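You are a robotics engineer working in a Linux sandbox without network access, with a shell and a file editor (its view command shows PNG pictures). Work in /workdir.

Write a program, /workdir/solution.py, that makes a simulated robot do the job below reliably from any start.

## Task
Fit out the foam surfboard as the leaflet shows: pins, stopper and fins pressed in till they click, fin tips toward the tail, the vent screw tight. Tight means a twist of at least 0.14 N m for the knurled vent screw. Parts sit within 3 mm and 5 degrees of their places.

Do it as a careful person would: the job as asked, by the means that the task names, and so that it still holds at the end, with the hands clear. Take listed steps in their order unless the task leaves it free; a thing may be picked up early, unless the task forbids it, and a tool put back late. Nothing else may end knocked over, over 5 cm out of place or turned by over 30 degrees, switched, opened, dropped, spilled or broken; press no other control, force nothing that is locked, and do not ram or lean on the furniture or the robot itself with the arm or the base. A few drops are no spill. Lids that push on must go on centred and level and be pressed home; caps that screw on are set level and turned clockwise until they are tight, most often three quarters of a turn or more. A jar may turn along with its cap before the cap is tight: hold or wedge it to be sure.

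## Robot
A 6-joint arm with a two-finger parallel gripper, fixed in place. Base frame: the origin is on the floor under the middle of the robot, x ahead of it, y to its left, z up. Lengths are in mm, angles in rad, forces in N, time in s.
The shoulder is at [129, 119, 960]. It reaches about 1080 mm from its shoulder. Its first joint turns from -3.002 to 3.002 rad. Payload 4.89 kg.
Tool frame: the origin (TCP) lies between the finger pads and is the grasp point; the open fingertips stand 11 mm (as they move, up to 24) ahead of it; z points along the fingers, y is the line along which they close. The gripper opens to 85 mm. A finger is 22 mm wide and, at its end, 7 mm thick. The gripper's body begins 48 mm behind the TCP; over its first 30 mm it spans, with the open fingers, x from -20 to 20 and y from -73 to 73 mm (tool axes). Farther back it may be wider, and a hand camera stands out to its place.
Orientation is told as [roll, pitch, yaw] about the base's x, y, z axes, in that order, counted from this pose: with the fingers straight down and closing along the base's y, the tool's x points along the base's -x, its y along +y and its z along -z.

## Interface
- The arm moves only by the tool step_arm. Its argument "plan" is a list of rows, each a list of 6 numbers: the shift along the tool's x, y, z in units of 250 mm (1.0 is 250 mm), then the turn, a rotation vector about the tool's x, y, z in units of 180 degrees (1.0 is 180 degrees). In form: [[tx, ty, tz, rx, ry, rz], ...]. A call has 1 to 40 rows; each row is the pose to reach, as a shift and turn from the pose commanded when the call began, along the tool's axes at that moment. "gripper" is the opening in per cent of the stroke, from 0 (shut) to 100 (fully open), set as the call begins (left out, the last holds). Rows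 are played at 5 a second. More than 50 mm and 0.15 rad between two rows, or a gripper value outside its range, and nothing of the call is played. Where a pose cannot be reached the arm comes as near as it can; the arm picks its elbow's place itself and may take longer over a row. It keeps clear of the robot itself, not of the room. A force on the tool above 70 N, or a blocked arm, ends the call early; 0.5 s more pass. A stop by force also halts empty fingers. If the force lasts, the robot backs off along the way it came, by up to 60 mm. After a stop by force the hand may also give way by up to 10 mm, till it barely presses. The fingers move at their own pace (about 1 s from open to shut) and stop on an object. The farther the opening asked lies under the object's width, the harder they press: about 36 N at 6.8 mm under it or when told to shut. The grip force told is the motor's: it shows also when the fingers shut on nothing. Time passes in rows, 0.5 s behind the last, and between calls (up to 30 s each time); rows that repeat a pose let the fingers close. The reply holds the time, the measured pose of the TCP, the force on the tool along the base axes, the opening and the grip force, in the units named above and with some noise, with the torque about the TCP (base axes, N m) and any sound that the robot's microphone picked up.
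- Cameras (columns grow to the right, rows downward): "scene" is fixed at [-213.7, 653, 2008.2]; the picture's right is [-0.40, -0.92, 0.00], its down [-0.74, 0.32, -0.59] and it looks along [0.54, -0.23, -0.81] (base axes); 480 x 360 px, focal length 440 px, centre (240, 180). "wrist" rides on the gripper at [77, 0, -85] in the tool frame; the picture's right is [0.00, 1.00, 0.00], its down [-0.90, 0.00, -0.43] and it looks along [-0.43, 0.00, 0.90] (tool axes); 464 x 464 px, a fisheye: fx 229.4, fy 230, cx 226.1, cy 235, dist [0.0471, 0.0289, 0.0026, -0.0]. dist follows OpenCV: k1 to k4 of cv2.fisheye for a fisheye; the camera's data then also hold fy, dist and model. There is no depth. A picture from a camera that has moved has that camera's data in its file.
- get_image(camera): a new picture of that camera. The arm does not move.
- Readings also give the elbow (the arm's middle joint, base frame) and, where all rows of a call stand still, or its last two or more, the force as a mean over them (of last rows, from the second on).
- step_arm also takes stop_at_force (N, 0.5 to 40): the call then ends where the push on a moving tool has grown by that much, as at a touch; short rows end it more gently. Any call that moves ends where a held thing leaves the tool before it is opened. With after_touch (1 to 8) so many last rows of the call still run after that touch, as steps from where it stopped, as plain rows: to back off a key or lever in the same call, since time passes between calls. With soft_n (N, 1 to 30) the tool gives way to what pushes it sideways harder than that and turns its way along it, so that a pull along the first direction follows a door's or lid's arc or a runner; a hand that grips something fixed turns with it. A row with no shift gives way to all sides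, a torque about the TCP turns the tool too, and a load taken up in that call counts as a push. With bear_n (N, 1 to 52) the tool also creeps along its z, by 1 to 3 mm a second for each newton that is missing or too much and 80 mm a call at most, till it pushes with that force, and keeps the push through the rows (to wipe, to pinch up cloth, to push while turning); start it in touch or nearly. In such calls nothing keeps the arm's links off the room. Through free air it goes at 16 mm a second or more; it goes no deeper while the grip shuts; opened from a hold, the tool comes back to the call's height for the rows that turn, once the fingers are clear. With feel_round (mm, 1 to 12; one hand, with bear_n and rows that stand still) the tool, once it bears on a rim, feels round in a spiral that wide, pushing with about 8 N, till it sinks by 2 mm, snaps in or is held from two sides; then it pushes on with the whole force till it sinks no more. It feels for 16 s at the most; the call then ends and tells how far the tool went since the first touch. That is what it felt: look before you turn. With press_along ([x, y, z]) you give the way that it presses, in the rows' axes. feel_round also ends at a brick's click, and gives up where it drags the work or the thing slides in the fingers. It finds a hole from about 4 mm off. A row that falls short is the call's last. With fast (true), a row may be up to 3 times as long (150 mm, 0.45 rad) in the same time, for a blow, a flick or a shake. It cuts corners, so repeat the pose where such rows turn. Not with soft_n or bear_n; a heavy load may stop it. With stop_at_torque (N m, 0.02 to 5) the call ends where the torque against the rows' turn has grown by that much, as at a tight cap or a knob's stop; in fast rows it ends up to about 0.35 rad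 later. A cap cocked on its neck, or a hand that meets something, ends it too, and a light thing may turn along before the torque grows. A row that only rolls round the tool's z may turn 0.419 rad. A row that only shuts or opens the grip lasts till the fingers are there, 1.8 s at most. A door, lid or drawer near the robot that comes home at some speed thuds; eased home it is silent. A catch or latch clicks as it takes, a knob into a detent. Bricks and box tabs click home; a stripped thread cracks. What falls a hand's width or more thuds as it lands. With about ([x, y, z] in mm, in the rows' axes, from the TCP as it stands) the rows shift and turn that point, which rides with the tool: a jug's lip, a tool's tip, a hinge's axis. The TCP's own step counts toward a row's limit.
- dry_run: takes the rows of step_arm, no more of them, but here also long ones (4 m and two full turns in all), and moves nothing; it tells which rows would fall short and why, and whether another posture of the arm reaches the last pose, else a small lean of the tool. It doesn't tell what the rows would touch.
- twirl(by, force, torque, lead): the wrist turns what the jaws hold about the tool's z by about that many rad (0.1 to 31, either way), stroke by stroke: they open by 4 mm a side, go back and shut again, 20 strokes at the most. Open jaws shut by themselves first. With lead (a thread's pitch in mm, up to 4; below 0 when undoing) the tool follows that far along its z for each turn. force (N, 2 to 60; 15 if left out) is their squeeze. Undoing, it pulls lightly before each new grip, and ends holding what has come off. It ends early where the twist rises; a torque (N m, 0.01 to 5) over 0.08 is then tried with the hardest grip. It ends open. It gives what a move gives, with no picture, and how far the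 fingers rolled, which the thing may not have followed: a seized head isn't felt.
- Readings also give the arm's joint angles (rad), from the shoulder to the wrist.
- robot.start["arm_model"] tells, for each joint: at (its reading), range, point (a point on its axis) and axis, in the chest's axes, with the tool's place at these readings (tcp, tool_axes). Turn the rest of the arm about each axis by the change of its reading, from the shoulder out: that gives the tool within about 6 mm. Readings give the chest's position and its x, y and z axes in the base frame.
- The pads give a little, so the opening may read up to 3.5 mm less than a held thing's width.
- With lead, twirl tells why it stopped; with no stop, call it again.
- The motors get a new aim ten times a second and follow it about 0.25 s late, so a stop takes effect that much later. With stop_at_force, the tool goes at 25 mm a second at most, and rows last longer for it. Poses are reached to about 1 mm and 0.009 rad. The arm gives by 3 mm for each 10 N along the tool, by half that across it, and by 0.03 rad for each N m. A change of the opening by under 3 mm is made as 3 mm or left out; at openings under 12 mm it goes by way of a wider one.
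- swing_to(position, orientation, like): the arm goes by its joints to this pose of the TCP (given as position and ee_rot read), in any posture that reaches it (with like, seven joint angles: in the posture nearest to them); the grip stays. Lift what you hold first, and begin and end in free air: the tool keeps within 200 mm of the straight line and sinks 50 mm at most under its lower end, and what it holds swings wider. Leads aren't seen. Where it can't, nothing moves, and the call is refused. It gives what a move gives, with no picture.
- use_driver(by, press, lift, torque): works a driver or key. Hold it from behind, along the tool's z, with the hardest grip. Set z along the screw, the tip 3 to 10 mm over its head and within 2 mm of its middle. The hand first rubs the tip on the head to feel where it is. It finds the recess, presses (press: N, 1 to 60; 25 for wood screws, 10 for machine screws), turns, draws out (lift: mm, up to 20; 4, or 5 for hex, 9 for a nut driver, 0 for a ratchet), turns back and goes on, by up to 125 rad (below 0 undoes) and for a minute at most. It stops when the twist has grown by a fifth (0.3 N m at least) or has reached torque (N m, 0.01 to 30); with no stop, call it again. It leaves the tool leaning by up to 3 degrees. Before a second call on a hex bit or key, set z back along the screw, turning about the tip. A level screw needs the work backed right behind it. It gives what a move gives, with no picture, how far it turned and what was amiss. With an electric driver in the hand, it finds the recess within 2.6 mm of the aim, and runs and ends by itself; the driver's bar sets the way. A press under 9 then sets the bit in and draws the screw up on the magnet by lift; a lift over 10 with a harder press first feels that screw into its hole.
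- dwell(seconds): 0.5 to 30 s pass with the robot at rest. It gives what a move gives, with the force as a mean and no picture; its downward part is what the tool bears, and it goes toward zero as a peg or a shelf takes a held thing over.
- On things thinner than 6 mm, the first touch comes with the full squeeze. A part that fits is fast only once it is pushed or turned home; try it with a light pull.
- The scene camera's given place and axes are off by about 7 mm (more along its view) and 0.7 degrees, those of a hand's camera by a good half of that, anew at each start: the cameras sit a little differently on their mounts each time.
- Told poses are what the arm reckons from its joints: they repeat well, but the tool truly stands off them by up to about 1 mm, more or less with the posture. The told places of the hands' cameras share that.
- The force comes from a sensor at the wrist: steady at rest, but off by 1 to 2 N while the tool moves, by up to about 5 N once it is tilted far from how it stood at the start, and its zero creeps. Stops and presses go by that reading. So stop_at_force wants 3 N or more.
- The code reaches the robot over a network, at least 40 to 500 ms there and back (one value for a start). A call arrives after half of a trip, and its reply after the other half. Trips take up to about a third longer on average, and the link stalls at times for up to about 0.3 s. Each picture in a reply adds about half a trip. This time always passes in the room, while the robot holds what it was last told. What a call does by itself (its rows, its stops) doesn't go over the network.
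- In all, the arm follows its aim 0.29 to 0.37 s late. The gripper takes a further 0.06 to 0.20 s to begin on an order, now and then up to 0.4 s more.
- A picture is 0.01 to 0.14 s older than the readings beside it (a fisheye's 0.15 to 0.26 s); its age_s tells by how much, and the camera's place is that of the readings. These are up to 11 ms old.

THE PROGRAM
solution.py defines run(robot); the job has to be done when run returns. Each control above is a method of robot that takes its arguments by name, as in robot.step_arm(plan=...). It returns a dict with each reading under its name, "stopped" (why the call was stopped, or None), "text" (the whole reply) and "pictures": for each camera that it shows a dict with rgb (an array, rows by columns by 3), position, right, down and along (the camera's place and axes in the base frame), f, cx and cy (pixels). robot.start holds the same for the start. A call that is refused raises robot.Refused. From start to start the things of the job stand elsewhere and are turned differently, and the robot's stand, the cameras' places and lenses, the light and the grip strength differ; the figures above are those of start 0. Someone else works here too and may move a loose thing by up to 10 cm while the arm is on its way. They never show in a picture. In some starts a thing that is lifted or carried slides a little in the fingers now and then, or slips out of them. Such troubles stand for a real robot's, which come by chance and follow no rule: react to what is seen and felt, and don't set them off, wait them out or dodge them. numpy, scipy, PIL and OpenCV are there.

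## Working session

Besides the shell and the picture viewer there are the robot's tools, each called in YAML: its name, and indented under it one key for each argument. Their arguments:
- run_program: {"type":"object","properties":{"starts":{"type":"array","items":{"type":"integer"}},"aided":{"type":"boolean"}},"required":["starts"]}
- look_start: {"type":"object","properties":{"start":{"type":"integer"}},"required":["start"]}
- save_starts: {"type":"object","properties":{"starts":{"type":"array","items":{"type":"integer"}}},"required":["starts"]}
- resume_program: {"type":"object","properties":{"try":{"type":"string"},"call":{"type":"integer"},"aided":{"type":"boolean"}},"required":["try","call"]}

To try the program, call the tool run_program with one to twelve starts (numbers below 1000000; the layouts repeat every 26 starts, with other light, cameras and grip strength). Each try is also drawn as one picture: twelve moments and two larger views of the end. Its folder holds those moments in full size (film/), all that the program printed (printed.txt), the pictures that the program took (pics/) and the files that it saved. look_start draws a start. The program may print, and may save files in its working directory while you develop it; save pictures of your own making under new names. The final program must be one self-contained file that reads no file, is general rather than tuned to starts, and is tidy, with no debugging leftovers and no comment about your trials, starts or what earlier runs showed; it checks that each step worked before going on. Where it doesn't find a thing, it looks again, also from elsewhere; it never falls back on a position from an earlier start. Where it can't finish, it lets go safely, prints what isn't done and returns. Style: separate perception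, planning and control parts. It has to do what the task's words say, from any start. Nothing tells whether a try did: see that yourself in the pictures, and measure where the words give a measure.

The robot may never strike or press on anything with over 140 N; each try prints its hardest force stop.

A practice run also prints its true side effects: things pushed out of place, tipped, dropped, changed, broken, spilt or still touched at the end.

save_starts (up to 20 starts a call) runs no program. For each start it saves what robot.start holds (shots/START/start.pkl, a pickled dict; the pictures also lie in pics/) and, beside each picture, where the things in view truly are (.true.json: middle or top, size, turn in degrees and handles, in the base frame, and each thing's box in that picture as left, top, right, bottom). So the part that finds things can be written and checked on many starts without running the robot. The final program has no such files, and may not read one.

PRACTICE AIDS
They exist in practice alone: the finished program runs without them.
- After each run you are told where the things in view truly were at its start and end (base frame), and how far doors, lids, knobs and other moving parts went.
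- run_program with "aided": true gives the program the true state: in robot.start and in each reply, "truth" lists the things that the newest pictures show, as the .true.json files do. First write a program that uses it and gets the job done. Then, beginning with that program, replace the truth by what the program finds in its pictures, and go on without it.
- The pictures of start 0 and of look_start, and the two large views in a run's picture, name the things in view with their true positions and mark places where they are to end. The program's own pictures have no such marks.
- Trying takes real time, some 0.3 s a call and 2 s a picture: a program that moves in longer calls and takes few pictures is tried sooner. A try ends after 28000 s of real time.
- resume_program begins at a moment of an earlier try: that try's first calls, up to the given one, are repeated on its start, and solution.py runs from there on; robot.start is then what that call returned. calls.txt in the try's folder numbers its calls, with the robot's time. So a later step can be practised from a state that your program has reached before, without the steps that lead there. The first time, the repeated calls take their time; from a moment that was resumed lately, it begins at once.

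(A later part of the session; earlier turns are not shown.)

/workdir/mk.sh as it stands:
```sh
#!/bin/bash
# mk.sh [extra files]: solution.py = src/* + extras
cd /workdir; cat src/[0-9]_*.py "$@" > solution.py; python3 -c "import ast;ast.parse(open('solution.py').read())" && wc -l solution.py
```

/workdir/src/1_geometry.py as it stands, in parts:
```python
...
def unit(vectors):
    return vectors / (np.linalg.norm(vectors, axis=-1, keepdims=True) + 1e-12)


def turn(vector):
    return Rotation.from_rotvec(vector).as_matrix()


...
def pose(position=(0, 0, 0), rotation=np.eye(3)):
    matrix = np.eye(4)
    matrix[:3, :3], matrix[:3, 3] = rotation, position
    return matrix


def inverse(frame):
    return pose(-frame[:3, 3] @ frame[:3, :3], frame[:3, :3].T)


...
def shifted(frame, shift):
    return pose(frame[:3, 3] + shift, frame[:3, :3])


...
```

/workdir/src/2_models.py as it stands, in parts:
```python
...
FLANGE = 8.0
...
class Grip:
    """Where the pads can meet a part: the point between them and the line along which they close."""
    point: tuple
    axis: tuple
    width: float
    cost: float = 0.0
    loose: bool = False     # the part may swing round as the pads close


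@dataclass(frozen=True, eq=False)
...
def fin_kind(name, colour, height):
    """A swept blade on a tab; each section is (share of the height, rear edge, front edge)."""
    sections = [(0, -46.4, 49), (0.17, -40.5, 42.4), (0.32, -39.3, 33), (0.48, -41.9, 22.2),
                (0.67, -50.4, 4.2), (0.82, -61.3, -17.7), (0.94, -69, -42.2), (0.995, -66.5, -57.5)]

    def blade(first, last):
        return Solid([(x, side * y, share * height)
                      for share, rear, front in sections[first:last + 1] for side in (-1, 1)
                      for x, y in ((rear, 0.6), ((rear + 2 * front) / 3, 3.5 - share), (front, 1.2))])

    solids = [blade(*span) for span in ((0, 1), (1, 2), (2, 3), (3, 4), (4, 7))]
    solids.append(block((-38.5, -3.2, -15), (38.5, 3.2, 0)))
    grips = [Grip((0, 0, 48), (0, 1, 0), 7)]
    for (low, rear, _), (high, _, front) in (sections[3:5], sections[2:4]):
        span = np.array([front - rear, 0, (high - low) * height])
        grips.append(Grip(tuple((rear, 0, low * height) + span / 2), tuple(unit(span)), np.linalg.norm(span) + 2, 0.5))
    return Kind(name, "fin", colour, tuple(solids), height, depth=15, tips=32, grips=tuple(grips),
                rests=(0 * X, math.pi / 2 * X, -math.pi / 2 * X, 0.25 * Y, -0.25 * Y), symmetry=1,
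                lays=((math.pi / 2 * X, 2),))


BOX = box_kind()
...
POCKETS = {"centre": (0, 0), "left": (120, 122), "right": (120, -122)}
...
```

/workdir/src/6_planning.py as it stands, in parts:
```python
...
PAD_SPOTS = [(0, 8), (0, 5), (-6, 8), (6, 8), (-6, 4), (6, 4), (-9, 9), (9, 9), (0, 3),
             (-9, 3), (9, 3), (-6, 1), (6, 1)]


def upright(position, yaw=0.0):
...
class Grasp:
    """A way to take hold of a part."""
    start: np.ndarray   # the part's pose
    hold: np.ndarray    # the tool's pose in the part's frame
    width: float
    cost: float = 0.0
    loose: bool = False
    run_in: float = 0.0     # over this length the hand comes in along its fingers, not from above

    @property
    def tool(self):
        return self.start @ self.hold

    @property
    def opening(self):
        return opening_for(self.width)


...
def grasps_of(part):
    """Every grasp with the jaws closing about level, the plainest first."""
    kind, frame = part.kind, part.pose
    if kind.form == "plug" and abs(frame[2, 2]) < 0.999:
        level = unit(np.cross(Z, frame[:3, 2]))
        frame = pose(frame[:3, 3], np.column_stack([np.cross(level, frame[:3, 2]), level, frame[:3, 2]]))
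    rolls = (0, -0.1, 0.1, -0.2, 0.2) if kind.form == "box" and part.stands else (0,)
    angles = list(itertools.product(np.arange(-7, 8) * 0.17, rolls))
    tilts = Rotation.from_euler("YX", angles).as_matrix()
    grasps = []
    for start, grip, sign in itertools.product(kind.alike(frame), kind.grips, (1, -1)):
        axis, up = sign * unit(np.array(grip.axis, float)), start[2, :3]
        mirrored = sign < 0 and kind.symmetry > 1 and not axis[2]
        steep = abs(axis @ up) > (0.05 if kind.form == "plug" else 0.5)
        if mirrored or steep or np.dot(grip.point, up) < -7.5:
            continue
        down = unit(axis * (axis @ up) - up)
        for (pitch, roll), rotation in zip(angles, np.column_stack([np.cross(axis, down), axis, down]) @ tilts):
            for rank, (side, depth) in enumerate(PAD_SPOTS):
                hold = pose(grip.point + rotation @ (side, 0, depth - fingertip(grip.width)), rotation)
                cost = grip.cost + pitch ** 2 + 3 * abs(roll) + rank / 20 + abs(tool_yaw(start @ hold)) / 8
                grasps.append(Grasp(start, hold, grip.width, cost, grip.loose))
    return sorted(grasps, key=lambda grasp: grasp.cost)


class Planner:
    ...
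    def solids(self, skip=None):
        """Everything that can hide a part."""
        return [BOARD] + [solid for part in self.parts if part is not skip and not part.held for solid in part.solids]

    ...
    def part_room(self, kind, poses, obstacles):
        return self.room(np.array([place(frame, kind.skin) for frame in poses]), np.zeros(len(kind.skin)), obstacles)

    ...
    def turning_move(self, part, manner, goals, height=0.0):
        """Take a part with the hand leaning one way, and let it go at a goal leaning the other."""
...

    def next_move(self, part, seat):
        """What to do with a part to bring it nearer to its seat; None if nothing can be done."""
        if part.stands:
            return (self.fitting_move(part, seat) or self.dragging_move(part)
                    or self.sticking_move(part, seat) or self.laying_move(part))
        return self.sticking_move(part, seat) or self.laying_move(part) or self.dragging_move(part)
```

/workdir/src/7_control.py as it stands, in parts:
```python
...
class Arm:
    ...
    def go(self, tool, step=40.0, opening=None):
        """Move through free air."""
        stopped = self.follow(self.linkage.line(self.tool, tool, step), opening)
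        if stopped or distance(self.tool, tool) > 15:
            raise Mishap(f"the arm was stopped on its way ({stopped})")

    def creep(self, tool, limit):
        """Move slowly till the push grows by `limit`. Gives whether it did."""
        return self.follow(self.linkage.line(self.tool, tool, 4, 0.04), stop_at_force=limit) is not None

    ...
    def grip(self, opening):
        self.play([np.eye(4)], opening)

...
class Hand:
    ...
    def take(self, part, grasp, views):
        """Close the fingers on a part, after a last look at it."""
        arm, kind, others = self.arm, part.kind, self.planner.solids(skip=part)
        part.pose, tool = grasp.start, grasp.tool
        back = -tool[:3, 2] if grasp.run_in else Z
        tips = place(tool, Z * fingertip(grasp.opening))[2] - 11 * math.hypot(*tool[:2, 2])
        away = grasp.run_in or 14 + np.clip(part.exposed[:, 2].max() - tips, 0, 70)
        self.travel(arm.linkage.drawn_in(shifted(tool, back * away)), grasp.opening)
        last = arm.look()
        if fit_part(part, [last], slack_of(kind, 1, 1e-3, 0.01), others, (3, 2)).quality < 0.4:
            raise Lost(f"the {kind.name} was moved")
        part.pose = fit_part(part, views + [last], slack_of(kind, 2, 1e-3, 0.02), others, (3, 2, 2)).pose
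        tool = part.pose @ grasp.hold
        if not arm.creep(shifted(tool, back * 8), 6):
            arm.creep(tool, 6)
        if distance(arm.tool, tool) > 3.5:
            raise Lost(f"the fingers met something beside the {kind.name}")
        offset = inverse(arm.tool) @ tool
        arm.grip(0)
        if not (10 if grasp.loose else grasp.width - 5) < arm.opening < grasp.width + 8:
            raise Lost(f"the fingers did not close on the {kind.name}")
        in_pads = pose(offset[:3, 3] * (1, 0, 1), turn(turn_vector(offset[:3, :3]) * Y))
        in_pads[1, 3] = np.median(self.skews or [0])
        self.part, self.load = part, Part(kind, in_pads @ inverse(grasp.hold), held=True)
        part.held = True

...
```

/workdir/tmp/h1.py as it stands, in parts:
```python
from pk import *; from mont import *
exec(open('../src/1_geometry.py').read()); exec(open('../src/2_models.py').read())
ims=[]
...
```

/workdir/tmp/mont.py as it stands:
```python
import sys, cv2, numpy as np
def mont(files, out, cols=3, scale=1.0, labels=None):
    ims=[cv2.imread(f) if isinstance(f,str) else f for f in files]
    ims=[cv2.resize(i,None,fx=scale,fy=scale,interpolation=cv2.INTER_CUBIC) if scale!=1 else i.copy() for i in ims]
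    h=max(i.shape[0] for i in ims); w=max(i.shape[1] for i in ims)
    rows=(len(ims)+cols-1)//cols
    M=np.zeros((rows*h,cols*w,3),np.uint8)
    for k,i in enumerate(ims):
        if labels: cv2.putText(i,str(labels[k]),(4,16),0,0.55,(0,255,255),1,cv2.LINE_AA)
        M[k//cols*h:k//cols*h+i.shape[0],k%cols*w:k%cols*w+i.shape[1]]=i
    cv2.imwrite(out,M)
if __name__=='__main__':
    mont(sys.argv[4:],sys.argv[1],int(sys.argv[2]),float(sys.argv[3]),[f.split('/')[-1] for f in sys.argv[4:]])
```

```bash
cd /workdir && cat src/5_parts.py; cat dev/log.py dev/t1.py dev/drop.py; cat tmp/cfg.py; cat tmp/sm.sh
```

```text
# =============================================================================
# Perception: the parts
# =============================================================================

GOOD_FIT = 0.6


@dataclass
class Fit:
    pose: np.ndarray
    quality: float  # the share of the visible outline that lies on edges of the right colour
    doubt: float    # how far it could still be shifted along its x or y

    @property
    def good(self):
        return self.quality > GOOD_FIT and self.doubt < 1.5


def visible_outline(part, view, others):
    """The points of a part's silhouette that nothing hides, and the way out at each in the picture."""
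    solids = part.solids
    points, ways = [], []
    for solid in solids:
        rim, way = solid.outline(view.eye, 2.0 / view.camera.focal[0])
        free = np.ones(len(rim), bool)
        for other in solids:
            if other is not solid:
                free &= np.isinf(other.entry(view.eye, rim + 0.5 * way - view.eye, 0.3))
        points.append(rim[free])
        ways.append(way[free])
    points, ways = np.vstack(points), np.vstack(ways)
    pixels = view.project(points)
    free = view.camera.covers(pixels)
    if part.may_be_sunk:
        free &= place(inverse(part.pose), points)[:, 2] > -0.5
    for other in view.hand + list(others):
        free &= other.entry(view.eye, points - view.eye, 1.0) > 0.995
    return points[free], unit(view.project(points + 0.2 * ways) - pixels)[free]


def find_edges(view, colour, pixels, ways, reach):
    """Along each way: how many pixels off the part's colour ends, and how clearly it does."""
    offsets = np.arange(-reach - 3, reach + 3.1, 0.5)
    lines = pixels[:, None] + ways[:, None] * offsets[:, None]
    across = (ways @ [[0, 1], [-1, 0]])[:, None]
    colours = sum(sample(view.rgb, lines + k * across) for k in (-1, 0, 1)) / 3
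    slope = ndimage.gaussian_filter1d(colours, 1.4, axis=1, order=1)
    contrast = np.linalg.norm(slope / (colours.mean(axis=1, keepdims=True) + 15), axis=-1)[:, 6:-6]
    like = ndimage.uniform_filter1d(sample(view.likeness(colour), lines), 3, axis=1)
    ending = np.clip(like[:, 2:-10] - like[:, 10:-2], 0, 1)
    offsets = offsets[6:-6]
    best = (contrast * (ending + 0.05) * (1 - 0.4 * (offsets / reach) ** 2))[:, 1:-1].argmax(axis=1) + 1
    rows = np.arange(len(best))
    before, peak, after = (contrast[rows, best + k] for k in (-1, 0, 1))
    refined = np.clip(0.5 * (after - before) / np.maximum(2 * peak - before - after, 1e-6), -1, 1)
    return offsets[best] + 0.5 * refined, ramp(ending[rows, best], 0.05, 0.5) * ramp(peak, 0.005, 0.03)


def fit_part(part, views, slack, others=(), reaches=(7, 5, 3, 2, 2), axes=None):
    """Move a part's model onto its outline in the views.

    `slack` says how far it may be from where it is thought to be: three shifts
    and three turns, along its own axes or those given.
    """
    axes = part.pose if axes is None else axes
    slack, change = np.asarray(slack, float), np.zeros(6)

    def moved(change):
        return nudged(axes, change) @ inverse(axes) @ part.pose

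    for reach in reaches:
        current = replace(part, pose=moved(change))
        probes = [moved(change + step) @ inverse(current.pose) for step in np.eye(6) * 1e-3]
        rows = []
        for view in views:
            points, ways = visible_outline(current, view, others)
            if len(points):
                pixels = view.project(points)
                slopes = [((view.project(place(probe, points)) - pixels) * ways).sum(axis=1) * 1e3
                          for probe in probes]
                rows.append(np.column_stack([*slopes, *find_edges(view, part.kind.colour, pixels, ways, reach)]))
        if not rows:
            return Fit(part.pose, 0.0, FAR)
        rows = np.vstack(rows)
        slopes, offsets, clarity = rows[:, :6], rows[:, 6], rows[:, 7]
        step = np.zeros(6)
        for scale in (reach, reach / 2, reach / 3, reach / 3):
            weights = clarity / (1 + ((offsets - slopes @ step) / scale) ** 2)
            step = np.linalg.solve(slopes.T * weights @ slopes + np.diag(slack ** -2.0),
                                   slopes.T @ (weights * offsets) - change / slack ** 2)
        change += step
    support = clarity * ramp(np.abs(offsets - slopes @ step), 1.6, 0.8)
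    firmness = support @ np.minimum(slopes[:, :2] ** 2, 4) + slack[:2] ** -2.0
    return Fit(moved(change), float(support.sum() / max(len(support), 16)), float(firmness.min() ** -0.5))


def slack_of(kind, shift, tilt, spin):
    return np.array([shift, shift, shift, tilt, tilt, 1e-4 if kind.form == "plug" else spin])


def levelled(kind, frame):
    """The pose at the nearest tilt that the part can rest at."""
    up = frame[2, :3]
    ups = np.array([turn(rest)[2] for rest in kind.rests])
    if kind.form == "plug":
        ups = ups[:, 2:] * Z + np.abs(ups[:, :1]) * unit(up * (1, 1, 0))
    elif kind.form == "box":
        ups = np.vstack([ups, ups * (1, -1, 1)])
    return frame @ pose(rotation=swing(ups[(ups @ up).argmax()], up))


def fit_resting(part, views, others):
    """Fit a part whose tilt is unknown.

    A tilt that it can rest at is preferred, most of all down on the bench, where shadows blur its outline.
    """
    kind = part.kind
    free = fit_part(part, views, slack_of(kind, 8, 0.1, 0.2), others)
    if free.quality < 0.4 * GOOD_FIT:
        return free
    if free.quality < 0.85:
        free = fit_part(Part(kind, free.pose), views, slack_of(kind, 8, 0.15, 0.2), others)
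    resting = Part(kind, levelled(kind, free.pose))
    level = fit_part(resting, views, slack_of(kind, 6, 1e-3, 0.1), others, (4, 3, 2, 2))
    allowance = 0.25 if level.good and free.pose[2, 3] < -20 else 0.07
    return level if level.quality > free.quality - allowance else free


class ColourVolume:
    """A stretch of space with what several views show of each of its cells."""

    def __init__(self, views, low, high, step, solids):
        self.views, self.solids, self.step = views, solids, step
        counts = np.ceil(np.subtract(high, low) / step)
        self.cells = lattice(low, low + counts * step, step).astype(np.float32)
        self.pixels = [view.project(self.cells).astype(np.float32) for view in views]
        self.visible = [np.linalg.norm(self.cells - view.eye, axis=-1) < sample(view.depths(solids), pixels) + 4
                        for view, pixels in zip(views, self.pixels)]

    def likeness(self, colour):
        total = sum(sample(view.likeness(colour), pixels) * visible
                    for view, pixels, visible in zip(self.views, self.pixels, self.visible))
        return (total / np.maximum(sum(self.visible), 2)) ** 2

    def guesses(self, kind, rests):
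        """Poses at which the part's shape stands out in its colour, the likeliest first."""
        points = lattice(kind.corners.min(axis=0) - 12, kind.corners.max(axis=0) + 12, 2).reshape(-1, 3)
        points = np.random.default_rng(0).permutation(points[points[:, 2] > 0])
        gaps = gap_to(kind.solids, points)
        inside, outside = points[gaps < -1][:70], points[(gaps > 4) & (gaps < 9)][:70]
        middle = inside.mean(axis=0)
        border = math.ceil(np.linalg.norm(outside - middle, axis=1).max() / self.step) + 1
        likeness = self.likeness(kind.colour)
        seeds = np.argwhere(likeness > 0.3)
        seeds = seeds[::len(seeds) // 40000 + 1]
        if not len(seeds):
            return []
        likeness = np.pad(likeness, border)
        strides = np.array(likeness.strides) // likeness.itemsize
        starts = (seeds + border) @ strides

        def mean_at(body, rotation):
            offsets = np.rint((body - middle) @ rotation.T / self.step).astype(int) @ strides
            return likeness.ravel()[starts[:, None] + offsets].mean(axis=1)

        found = []
        for rest in rests:
            round_about_z = kind.form == "plug" and abs(turn(rest)[2, 2]) > 0.99
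            count = 1 if round_about_z else 18 if kind.form == "plug" else 48
            rotations = [turn(Z * k * 2 * math.pi / count) @ turn(rest) for k in range(count)]
            scores = np.array([mean_at(inside, r) - 0.7 * mean_at(outside, r) for r in rotations])
            best, which = scores.max(axis=0), scores.argmax(axis=0)
            while best.max() > 0.12:
                index = best.argmax()
                rotation, centre = rotations[which[index]], self.cells[tuple(seeds[index])]
                found.append((best[index], pose(centre - rotation @ middle, rotation)))
                best[np.linalg.norm(seeds - seeds[index], axis=1) * self.step < 18] = 0
        return [frame for _, frame in sorted(found, key=lambda item: -item[0])]

    def fits(self, kind, rests, known, wanted):
        """Good fits of parts of a kind that are not among the known ones."""
        fits = []
        for guess in self.guesses(kind, rests)[:6 * wanted + 5 * len(rests)]:
            part = Part(kind, guess)
            certain = [Part(kind, fit.pose) for fit in fits if fit.quality > 0.9]
            if not any(overlap(part, other) for other in known + certain):
                fits.append(fit_resting(part, self.views, self.solids))
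        return [fit for fit in fits
                if fit.good and gap_to(self.solids, Part(kind, fit.pose).exposed).min() > -4]


def find_parts(volumes, kind, rests, known, wanted):
    """Up to `wanted` new parts of a kind, the best fits first."""
    fits = [fit for volume in volumes for fit in volume.fits(kind, rests, known, wanted)]
    parts = []
    for fit in sorted(fits, key=lambda fit: -fit.quality):
        part = Part(kind, fit.pose)
        if not any(overlap(part, other) for other in known + parts):
            parts.append(part)
    return parts[:wanted]


def overlap(part, other):
    """Whether two parts of one kind are so close that they must be the same."""
    return part.kind is other.kind and (
        min(gap_to(other.solids, part.middle), gap_to(part.solids, other.middle)) < 6)



# ---- dev harness ----
import pickle, sys, time, traceback
LOG=[]; _f=open('log.txt','w')
def L(*a): print(*a,file=_f,flush=True)
_look=Arm.look
def look(self):
    v=_look(self); r=self.robot
    caller=' < '.join(f.name for f in traceback.extract_stack()[-2:-6:-1])
    LOG.append(dict(n=len(LOG),tag=caller,frame=self.frame.copy(),tool=v.tool,opening=v.opening,mount=self.camera.mount.copy(),white=self.camera.white.copy(),truth=TRUTH[0],clock=self.reply['clock']))
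    L('look',len(LOG)-1,caller); return v
Arm.look=look
TRUTH=[None]
class Spy:
    def __init__(s,r): s.r=r; s.start=r.start; s.Refused=r.Refused; s.n=0
    def __getattr__(s,name):
        def call(**k):
            rep=getattr(s.r,name)(**k); s.n+=1
            if 'truth' in rep: TRUTH[0]=rep['truth']
            if name not in('get_image',) and not (name=='dwell' and 'heard' not in rep['text']):
                keys=('clock','position','ee_rot','wrist_force','torque','gripper_width','grasp_force','joint','elbow','chest','stops so far')
                ex=' | '.join(l for l in rep['text'].split('\n') if not l.startswith(keys))
                A=ARM[0]; p=place(inverse(A.frame),np.array(rep.get('position',(0,0,0)))) if A else 0
                L(' #%d'%s.n,name,len(k.get('plan',[])),{a:(round(b,1) if isinstance(b,float) else b) for a,b in k.items() if a not in('plan','press_along')} or '','t',rep.get('clock'),'p',np.round(p,1),'F',rep.get('wrist_force'),'T',rep.get('torque'),'w',rep.get('gripper_width'),ex.replace("the commanded pose now lies on the row's line, as far along as the tool got",'')[:400])
            return rep
        return call
ARM=[None]
_ai=Arm.__init__
def _init(self,robot): _ai(self,robot); ARM[0]=self
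Arm.__init__=_init
def dump(): pickle.dump(LOG,open('views.pkl','wb'))

KIND={'fin box':(BOX,-4),'push pin':(PIN,-3.5),'knurled vent screw':(VENT,1),'leash stopper':(STOPPER,0),'side fin':(SIDE_FIN,42.5),'centre fin':(CENTRE_FIN,47.5)}
def true_of(part):
    out=[]
    for x in TRUTH[0] or []:
        if x['name'] in KIND and KIND[x['name']][0] is part.kind:
            k,dz=KIND[x['name']]; T=inverse(ARM[0].frame)@pose(x['centre'],turn(Z*math.radians(x['yaw']+90)))@pose((10.5 if k.form=='fin' else 0,0,-dz))
            out.append((distance(T,part.pose),(T[:3,3]-part.position).round(1).tolist(),x['tilt']))
    return min(out)[1:] if out else None
def delta(a,b):
    d=inverse(a)@b; return '%s %s'%(d[:3,3].round(1).tolist(),np.degrees(turn_vector(d[:3,:3])).round(1).tolist())
def wrapm(cls,name,after=None,before=None):
    f=getattr(cls,name)
    def g(self,*a,**k):
        if before: L('>',name,before(self,*a))
        try: r=f(self,*a,**k)
        except Exception as e: L('!!',name,repr(e)); raise
        if after: L('=',name,after(self,*a))
        return r
    setattr(cls,name,g)
def ps(p): return '%s %s h%.1f lean%.1f true-est %s'%(p.kind.name,p.position.round(1).tolist(),math.degrees(heading(p.pose)),math.degrees(lean(p.pose)),true_of(p))
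def tl(T): return '%s yaw%.0f'%(np.degrees(turn_vector(swing(-Z,T[:3,2]))[:2]).round().tolist(),math.degrees(tool_yaw(T)))
wrapm(Fitter,'fill',before=lambda s,seat:seat.name)
wrapm(Scout,'examine',after=lambda s,p:'q%.2f '%s.last_fit.quality+ps(p))
wrapm(Hand,'take',after=lambda s,p,m,v:ps(p))
_nm=Planner.next_move
def next_move(s,p,seat):
    t=time.time(); m=_nm(s,p,seat)
    if m: L('> move %s tilt %s -> %s at %s w%.0f %s %.0fs'%(m.manner,tl(m.grasp.tool),tl(m.goal@m.grasp.hold),m.goal[:3,3].round().tolist(),m.grasp.width,'loose'*m.grasp.loose+' run_in'*(m.grasp.run_in>0),time.time()-t))
    else: pickle.dump(([(q.kind.name,q.pose,q.home) for q in s.parts],s.parts.index(p),seat.name,s.linkage.__dict__,s.bench,[f.corners for f in s.floors],[f.corners for f in s.unseen]),open('none_%d.pkl'%len(LOG),'wb'))
    return m
Planner.next_move=next_move
def _h(s):
    v,h,f,l=s.held_fits; return 'firm q%.2f %s | loose q%.2f %s | true-prior %s'%(f.quality,delta(h.pose,f.pose),l.quality,delta(h.pose,l.pose),true_of(h))
wrapm(Hand,'check_hold',after=_h)
wrapm(Hand,'touch_down',after=lambda s,g,o=0*Y:'%s depth %.1f true %s'%(np.round(o,1).tolist(),s.depth_in(g),true_of(Part(s.load.kind,s.held_pose))))
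wrapm(Scout,'scan',before=lambda s,x,y:'%.0f %.0f %s'%(x,y,[k.name for k in s.missing()]))
wrapm(Scout,'sits_right',after=lambda s,p:'q%.2f %s true %s'%(s.last_fit.quality,delta(p.pose,s.last_fit.pose),true_of(p)))
_run=run
def run(robot):
    try: _run(Spy(robot))
    finally: dump()
# forced drops (development only): DROPS = how often each seat's part is dropped, ORDER = seats to fill
_travel=Hand.travel; _fill=Fitter.fill; LEFT=[0]; RNG=[None]
def travel(self,goal,opening=None):
    if self.load is not None and LEFT[0]>0 and distance(goal,self.arm.tool)>60:
        LEFT[0]-=1; arm=self.arm
        route=self.planner.route(arm.tool,goal,arm.opening,self.load); arm.go(route[0],25)
        rows=[t for a,b in zip(route[:-2],route[1:-1]) for t in arm.linkage.line(a,b,25)]
        k=max(1,min(len(rows),int(len(rows)*RNG[0].uniform(*SPAN)))); arm.follow(rows[:k])
        L('DROP at',arm.tool[:3,3].round())
        try: arm.follow(rows[k:k+3] or rows[-1:],opening=opening_for(arm.opening))
        except Lost: pass
        arm.grip(0)
        raise Lost('dropped on purpose')
    return _travel(self,goal,opening)
Hand.travel=travel
def work(self):
    self.scout.find_board(); self.scout.survey()
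    RNG[0]=np.random.default_rng(SEED+int(self.hand.arm.robot.start["pictures"]["wrist"]["rgb"].sum()))
    for i in ORDER:
        LEFT[0]=DROPS.get(i,0)
        try: self.fill(self.seats[i])
        except (Unfinished,Mishap) as e:
            print('FAILED',self.seats[i].name,e); L('FAILED',e)
            if self.hand.load is not None: self.hand.make_safe()
            k=self.seats[i].kind; bad=[p for p in self.planner.parts if p.kind is k and not p.stands]
            for p in bad:
                self.planner.parts.remove(p); self.planner.unseen+=p.solids
            for k,n in self.scout.missing().items():
                for _ in range(n): self.scout.kinds.remove(k)
Fitter.work=work
EASE=2; TRIALS=[(g,p) for p in (0,8,55,45,63) for g in ('mid','low','up')]
#!/bin/bash
# summary of a run's log: per seat, number of calls, touches, troubles
for d in "$@"; do echo "== $d"; awk '/^> fill/{if(n)printf "%s:%d%s ",n,c,(t?"/t"t:""); n=substr($3,1,1) substr($4,1,1) substr($5,1,1); c=0;t=0} /^ #/{c++} /changed by as much/{t++} END{printf "%s:%d\n",n,c}' /workdir/runs/$d/log.txt; grep -n "^!!\|left the tool\|> move [dsl]" /workdir/runs/$d/log.txt | cut -c1-150; done
```

```bash
cd /workdir; cat dev/e6.py; cat tmp/mc.py
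```

```text
def work(self):
    sc,hand,pl=self.scout,self.hand,self.planner; arm=hand.arm
    sc.find_board(); sc.survey()
    seat=self.seats[11]; part=self.choose(seat); views=sc.examine(part); m=pl.next_move(part,seat); hand.take(part,m.grasp,views)
    hand.carry(pose((240,-30,30),turn(X*-0.6))); arm.creep(shifted(arm.tool,-Z*20),4); hand.let_go(); sc.forget(part); sc.search()
    G={'mid':((-41.9,48),(4.2,67)),'low':((-39.3,32),(22.2,48)),'up':((-50.4,67),(-22,85))}
    for name,p in TRIALS:
        part=pl.parts[-1]
        try:
            views=sc.examine(part)
            a,b=[np.array([x,0,z]) for x,z in G[name]]; axis=unit(b-a); mid=(a+b)/2; w=np.linalg.norm(b-a)+2
            best=None
            for sign in (1,-1):
                ax=sign*axis; up=part.pose[2,:3]; down=unit(ax*(ax@up)-up); R0=np.column_stack([np.cross(ax,down),ax,down])
                R=min((R0@turn(Y*math.radians(p)*s) for s in (1,-1)),key=lambda R:R[2,2])
                # contact line centred on the grip point, lowest corner 1 mm above the deck
                cor=np.array([R@(s*11,0,0) for s in (1,-1)]); low=cor[(cor@up).argmin()] if p else 0*X
                off=0 if p<12 else 3
                tip=mid-low*(1 if p>=12 else 0)+up*(-3.2+1.0)+(0 if p>=12 else -up*(low@up))
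                g=Grasp(part.pose,pose(tip-R[:,2]*fingertip(w),R),w)
                room=pl.hand_room([g.tool],g.opening,pl.obstacles(skip=part))[0]
                if pl.linkage.reaches(g.tool) and room>-0.5 and (best is None or abs(tool_yaw(g.tool))<abs(tool_yaw(best.tool))): best=g
            if best is None: print(name,p,'no pose'); continue
            _g=arm.grip
            def grip(o):
                if o==0: arm.creep(shifted(arm.tool,-Z*7),3); arm.go(shifted(arm.tool,Z*EASE))
                _g(o)
            arm.grip=grip; best.loose=True
            try: hand.take(part,best,views)
            finally: del arm.grip
            w0,f0=arm.opening,arm.force[2]; t0=arm.tool
            arm.creep(shifted(arm.tool,Z*30),15); arm.go(shifted(arm.tool,Z*40)); arm.go(shifted(arm.tool,-Z*40)); w1=arm.opening
            print(name,p,'HELD w %.0f: %.1f -> %.1f F %.0f'%(w,w0,w1,f0))
            goal=part.pose.copy(); goal[:2,3]+=np.array([235,0])-part.middle[:2]; goal[2,3]=5
            arm.go(hand.tool_for(shifted(goal,Z*20))); arm.creep(hand.tool_for(goal),4); hand.let_go()
        except Mishap as e:
            print(name,p,'FAIL w %.1f'%arm.opening,str(e)[:26]); hand.make_safe(); sc.forget(part); sc.search()
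Fitter.work=work
from lib import *
def scene(rng,layout,step):
    pl=true_world(layout); seats=leaflet()
    for i,seat in enumerate(seats[:step+1]):
        c=[p for p in pl.parts if p.kind is seat.kind and p not in [s.part for s in seats]]
        p=min(c,key=lambda p:distance(p.pose,seat.pose))
        if i<step: p.pose=seat.pose; seat.part=p
    k=p.kind; a=p.position.copy(); b=seat.pose[:3,3]
    for _ in range(200):
        sh=min(1,rng.uniform(0.05,1.25)); xy=(a+(b-a)*sh)[:2]+rng.normal(0,35 if k.form=='plug' else 25,2)
        if k.form=='plug': rest=k.rests[rng.choice([2,2,3])]; yaw=rng.uniform(-np.pi,np.pi)
        elif k.form=='fin': rest=k.rests[rng.choice([1,2])]; yaw=rng.normal(0,0.5)
        else: rest=k.rests[rng.choice([0,1,2])]; yaw=rng.normal(0,0.4)+np.pi*rng.integers(2)
        R=turn(Z*yaw)@turn(rest); mid=np.r_[xy,0]+R@Z*k.height/2
        top=0 if BOARD.gap(np.r_[mid[:2],-1])<0 else pl.bench
        for f in pl.floors[1:]:
            lo,hi=f.bounds
            if top and (mid[:2]>lo[:2]).all() and (mid[:2]<hi[:2]).all(): top=hi[2]
        p.pose=pose((*xy,top-(k.corners@R[2]).min()),R)
        if xy[0]>-125 and pl.part_room(k,[p.pose],[(s,0) for s,_ in pl.obstacles(skip=p)])[0]>-0.3: return pl,p,seat
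def settle(k,goal):
    T=levelled(k,goal) if k.form!='box' else goal@pose(rotation=swing(turn(X*np.sign(goal[2,1])*(0 if lean(goal)<.6 else 1.22 if lean(goal)<2 else np.pi))[2],goal[2,:3]))
    T[2,3]-=place(T,k.corners)[:,2].min(); return T
def chain(pl,p,seat):
    out=[]
    for _ in range(5):
        m=pl.next_move(p,seat)
        if m is None: return False,out+['NONE']
        out.append('%s(%d>%d)'%(m.manner,np.degrees(np.arccos(min(1,-m.grasp.tool[2,2]))),np.degrees(np.arccos(min(1,-(m.goal@m.grasp.hold)[2,2])))))
        if m.manner=='fit': return True,out
        p.pose=settle(p.kind,m.goal) if m.manner=='lay' else shifted(m.goal,Z*(p.kind.depth-12)) if m.manner=='stick' else m.goal
    return False,out
if __name__=='__main__':
    steps=eval(sys.argv[1]); seeds=eval(sys.argv[2]); good=0
    for seed in seeds:
        rng=np.random.default_rng(seed); lay=int(rng.integers(26)); step=int(rng.choice(steps))
        pl,p,seat=scene(rng,lay,step); d='%d L%d %s %s lean%d ax%d'%(seed,lay,seat.name,p.position.round().astype(int).tolist(),np.degrees(lean(p.pose)),np.degrees(math.atan2(p.pose[1,2],p.pose[0,2])))
        t=time.time(); ok,out=chain(pl,p,seat); good+=ok
        if not ok or len(sys.argv)>3: print(d,ok,' '.join(out),'%.0fs'%(time.time()-t),flush=True)
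    print('good',good,'of',len(seeds))
```

```bash
cd /workdir && python3 - <<'E'
import re
def sub(f,a,b):
    s=open(f).read(); assert s.count(a)==1,(f,a,s.count(a)); open(f,'w').write(s.replace(a,b))
m='src/2_models.py'; p='src/6_planning.py'; c='src/7_control.py'
sub(m,"""    loose: bool = False     # the part may swing round as the pads close
""","""    loose: bool = False     # the part may swing round as the pads close
    thin: bool = False      # sharp edges, which hold only if they lie along much of the pads
""")
sub(m,"""        grips.append(Grip(tuple((rear, 0, low * height) + span / 2), tuple(unit(span)), np.linalg.norm(span) + 2, 0.5))
""","""        middle = (rear, 0, low * height) + span / 2
        grips.append(Grip(tuple(middle), tuple(unit(span)), np.linalg.norm(span) + 7, 0.5, thin=True))
""")
sub(m,"""symmetry=1,
                lays=((math.pi / 2 * X, 2),))""","""symmetry=1, lays=())""")
sub(p,"""             (-9, 3), (9, 3), (-6, 1), (6, 1)]
""","""             (-9, 3), (9, 3), (-6, 1), (6, 1)]
DEEP_SPOTS, TIP_SPOT = [(0, 8), (-6, 8), (6, 8)], (0, 1)
""")
sub(p,"""    loose: bool = False
    run_in""","""    loose: bool = False
    scrapes: bool = False   # the fingertips must close along the surface that the part lies on
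    run_in""")
sub(p,"""            for rank, (side, depth) in enumerate(PAD_SPOTS):
""","""            spots = DEEP_SPOTS + [TIP_SPOT] * (pitch == 0) if grip.thin else PAD_SPOTS
            for rank, (side, depth) in enumerate(spots):
""")
sub(p,"grasps.append(Grasp(start, hold, grip.width, cost, grip.loose))","grasps.append(Grasp(start, hold, grip.width, cost, grip.loose, (side, depth) == TIP_SPOT))")
sub(p,"""    def next_move(self, part, seat):""",'''    def propping_move(self, part):
        """Lay a fin across a free box, between its pins: there the fingers reach well down past its edges."""
        balance = inverse(pose((-10, 0, 31), turn(Y * 0.25)))
        goals = [pose((*spot, FLANGE + 4), turn(Z * end * math.pi / 2) @ turn(X * face * math.pi / 2)) @ balance
                 for spot in POCKETS.values() for end in (-1, 1) for face in (-1, 1)]
        others = [(solid, 0.0) for other in self.parts if other is not part and other.kind is not BOX
                  for solid in other.solids]
        return self.turning_move(part, "lay", list(itertools.compress(goals, self.part_room(part.kind, goals, others) > 3)))

    def next_move(self, part, seat):''')
sub(p,"""        kind = part.kind
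        others = [(solid, 0.0) for solid in self.solids(skip=part)[1:]]
""","""        kind = part.kind
        if kind.form == "fin":
            return self.propping_move(part)
        others = [(solid, 0.0) for solid in self.solids(skip=part)[1:]]
""")
sub(c,"""        offset = inverse(arm.tool) @ tool
""","""        if grasp.scrapes:
            arm.creep(shifted(arm.tool, -Z * 8), 3)
            arm.go(shifted(arm.tool, Z * 2))
        offset = inverse(arm.tool) @ tool
""")
E
cat tmp/lib.py | head -40; sed -i 's/def settle(k,goal):/def settle(k,goal):\n    if k.form=="fin": return shifted(goal,-Z*0.5)/' tmp/mc.py; cd tmp && time python3 mc.py "[11,12,13]" "range(40)" v
```

```text
import glob, pickle, json, os, sys, time
from mont import mont
for f in sorted(glob.glob('/workdir/src/[0-9]_*.py')): exec(compile(open(f).read(),f,'exec'))
def load(f): return pickle.load(open(f,'rb'))
def true_board(T):
    f=[x for x in T if x['name']=='centre fin'][0]; yaw=math.radians(f['yaw']+90); B=turn(Z*yaw)
    return pose(np.array([*f['centre'][:2],830])-B@[130,380,0],B)
def bgr(v,g=1.0): return np.ascontiguousarray((255*(v.rgb[...,::-1]/255)**g).astype(np.uint8))
def views_of(run):
    d=run if os.path.isdir(run) else '/workdir/runs/'+run
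    M=load(d+'/views.pkl'); F=sorted(glob.glob(d+'/pics/*_wrist.png'),key=lambda f:int(os.path.basename(f).split('_')[0]))[1:]
    F=F[len(F)-len(M):]; V=[]
    for m,f in zip(M,F):
        p={k:(np.array(x) if isinstance(x,list) else x) for k,x in json.load(open(f[:-3]+'json')).items()}; p['rgb']=cv2.imread(f)[...,::-1]
        cam=Camera(p); cam.mount=m['mount']; cam.white=m['white']
        v=View(cam,p,m['frame'],m['tool'],m['opening']); v.meta=m; V.append(v)
    return V
KIND={'fin box':(BOX,-4),'push pin':(PIN,-3.5),'knurled vent screw':(VENT,1),'leash stopper':(STOPPER,0),'side fin':(SIDE_FIN,42.5),'centre fin':(CENTRE_FIN,47.5)}
def true_parts(v,truth=None):
    out=[]
    for x in truth or v.meta['truth']:
        if x['name'] not in KIND: continue
        k,dz=KIND[x['name']]; T=pose(x['centre'],turn(Z*math.radians(x['yaw']+90)))@pose((10.5 if k.form=='fin' else 0,0,-dz))
        p=Part(k,inverse(v.meta['frame'])@T); p.tilt=x['tilt']; out.append(p)
    return out
RUNS=['013_start0','013_start2','013_start14']+['014_start%d'%i for i in (1,5,6,11,17,22,45)]
def all_true(V):
    P=[]
    for v in V[-24:]:
        for p in true_parts(v):
            if not any(distance(p.pose,q.pose)<10 for q in P): P.append(p)
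    return P
def rewhite(V):
    c=[v for v in V if 'measure_board' in v.meta['tag']][-8:]; w=deck_white(c)
    for v in V: v.camera.white=w
    return V
def overlay(v,parts,k=2,g=0.8,others=(),crop=None):
    im=cv2.resize(bgr(v,g),None,fx=k,fy=k,interpolation=cv2.INTER_CUBIC); U=[]
    for p in parts:
        P,_=visible_outline(p,v,others); U+=list(v.project(place(p.pose,p.kind.corners))*k)Traceback (most recent call last):
  File "/workdir/tmp/mc.py", line 39, in <module>
    t=time.time(); ok,out=chain(pl,p,seat); good+=ok
                          ~~~~~^^^^^^^^^^^
  File "/workdir/tmp/mc.py", line 28, in chain
    m=pl.next_move(p,seat)
  File "/workdir/src/6_planning.py", line 395, in next_move
    return self.sticking_move(part, seat) or self.laying_move(part) or self.dragging_move(part)
           ~~~~~~~~~~~~~~~~~~^^^^^^^^^^^^
  File "/workdir/src/6_planning.py", line 361, in sticking_move
    return next(filter(None, moves), None)
  File "/workdir/src/6_planning.py", line 360, in <genexpr>
    moves = (self.turning_move(part, "stick", kind.alike(hole), kind.depth - 9) for hole in holes)
             ~~~~~~~~~~~~~~~~~^^^^^^^^^^^^^^^^^^^^^^^^^^^^^^^^^^^^^^^^^^^^^^^^^
  File "/workdir/src/6_planning.py", line 329, in turning_move
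    obstacles, grasps = self.obstacles(skip=part), grasps_of(part)
                                                   ~~~~~~~~~^^^^^^
  File "/workdir/src/6_planning.py", line 134, in grasps_of
    spots = DEEP_SPOTS + [TIP_SPOT] * (pitch == 0) if grip.thin else PAD_SPOTS
                         ~~~~~~~~~~~^~~~~~~~~~~~~~
TypeError: can't multiply sequence by non-int of type 'numpy.bool'

real	0m0.544s
user	0m0.602s
sys	0m0.067s
```

```bash
cd /workdir && python3 - <<'E'
f='src/6_planning.py'; s=open(f).read()
s=s.replace("""            spots = DEEP_SPOTS + [TIP_SPOT] * (pitch == 0) if grip.thin else PAD_SPOTS
""","""            spots = PAD_SPOTS if not grip.thin else DEEP_SPOTS if pitch else DEEP_SPOTS + [TIP_SPOT]
""")
open(f,'w').write(s)
E
cat > tmp/ed.py <<'E'
def sub(f,a,b):
    f='/workdir/src/'+{'g':'1_geometry','m':'2_models','v':'3_views','b':'4_board','q':'5_parts','p':'6_planning','c':'7_control','j':'8_job'}[f]+'.py' if len(f)==1 else f
    s=open(f).read(); assert s.count(a)==1,(f,a,s.count(a)); open(f,'w').write(s.replace(a,b))
E
cd tmp && time python3 mc.py "[11,12,13]" "range(40)" v
```

```text
0 L22 left fin [140, 159, -86] lean89 ax133 False NONE 1s
1 L12 left fin [129, 195, -64] lean89 ax67 False NONE 0s
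2 L21 right fin [118, -138, -86] lean89 ax-115 False NONE 1s
3 L21 right fin [163, 205, -64] lean89 ax115 False NONE 0s
4 L18 centre fin [23, 220, -86] lean89 ax80 True lay(0>0) stick(48>43) fit(0>0) 1s
5 L17 centre fin [105, 347, -64] lean89 ax-106 True lay(0>0) stick(38>52) fit(0>0) 0s
6 L11 left fin [160, 156, -86] lean89 ax105 False NONE 1s
7 L24 left fin [172, 297, -64] lean89 ax-107 True lay(0>0) stick(38>52) fit(0>0) 0s
8 L18 right fin [60, -120, -86] lean89 ax-113 False NONE 1s
9 L10 centre fin [98, 260, -64] lean89 ax66 True lay(0>0) stick(48>43) fit(0>0) 0s
10 L20 centre fin [93, 203, 4] lean89 ax-129 False NONE 0s
11 L3 right fin [104, -55, 4] lean89 ax66 False NONE 0s
12 L15 right fin [123, 204, -64] lean89 ax69 False NONE 0s
13 L23 centre fin [165, 324, -64] lean89 ax126 True lay(0>0) stick(48>43) fit(0>0) 0s
14 L3 centre fin [125, 230, -64] lean89 ax100 True lay(0>0) stick(48>43) fit(0>0) 0s
15 L24 centre fin [110, 230, -64] lean89 ax87 True lay(0>0) stick(48>43) fit(0>0) 0s
16 L14 left fin [155, 234, 3] lean89 ax-101 True lay(0>0) stick(38>52) fit(0>0) 0s
17 L19 centre fin [133, 312, -64] lean89 ax-107 True stick(19>72) fit(0>0) 0s
18 L23 left fin [158, 249, -64] lean89 ax121 True lay(0>0) stick(38>52) fit(0>0) 0s
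19 L15 left fin [95, 138, -86] lean89 ax99 False NONE 1s
20 L23 right fin [101, 231, -64] lean89 ax91 True lay(0>0) stick(29>61) fit(0>0) 1s
21 L7 centre fin [-13, 127, 4] lean89 ax-112 True lay(0>0) stick(38>52) fit(0>0) 0s
22 L20 left fin [155, 220, -64] lean89 ax135 False NONE 0s
23 L0 centre fin [114, 290, -64] lean89 ax113 True lay(0>0) stick(48>43) fit(0>0) 0s
24 L9 right fin [114, -134, -86] lean89 ax-104 False NONE 1s
25 L13 right fin [141, 82, 4] lean89 ax-85 True lay(0>0) stick(38>52) fit(0>0) 1s
26 L22 left fin [116, 194, -64] lean89 ax114 False NONE 0s
27 L0 centre fin [159, 346, -64] lean89 ax53 True lay(0>0) stick(48>43) fit(0>0) 0s
28 L17 centre fin [136, 297, -64] lean89 ax81 True lay(0>0) stick(48>43) fit(0>0) 0s
29 L24 right fin [116, 141, -86] lean89 ax101 False NONE 1s
30 L2 right fin [143, 138, -86] lean89 ax108 False NONE 1s
31 L14 centre fin [137, 306, -64] lean89 ax-82 True lay(0>0) stick(38>52) fit(0>0) 0s
32 L22 right fin [135, -146, -86] lean89 ax-115 False NONE 1s
33 L22 left fin [116, 278, -64] lean89 ax97 True lay(0>0) stick(29>61) fit(0>0) 0s
34 L1 right fin [104, 219, -64] lean89 ax81 False NONE 0s
35 L2 left fin [118, 319, -64] lean89 ax-62 True lay(0>0) stick(48>43) fit(0>0) 0s
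36 L9 right fin [122, -27, 4] lean89 ax-133 False NONE 0s
37 L4 centre fin [92, 290, -64] lean89 ax-64 False NONE 0s
38 L6 left fin [144, 236, -64] lean89 ax112 True lay(0>0) stick(38>52) fit(0>0) 0s
39 L25 left fin [131, 160, -86] lean89 ax99 False NONE 1s
good 20 of 40
real	0m17.929s
user	0m32.155s
sys	0m0.236s
```

```bash
cd /workdir && echo "SEED=1; SPAN=(0.65,1.0); ORDER=[0,1,2,3,4,5,6,7,8,11,12,13]; DROPS={11:1,12:1,13:1}" > tmp/cfg.py && ./mk.sh dev/log.py dev/t1.py tmp/cfg.py dev/drop.py
```

```text
1919 solution.py
```

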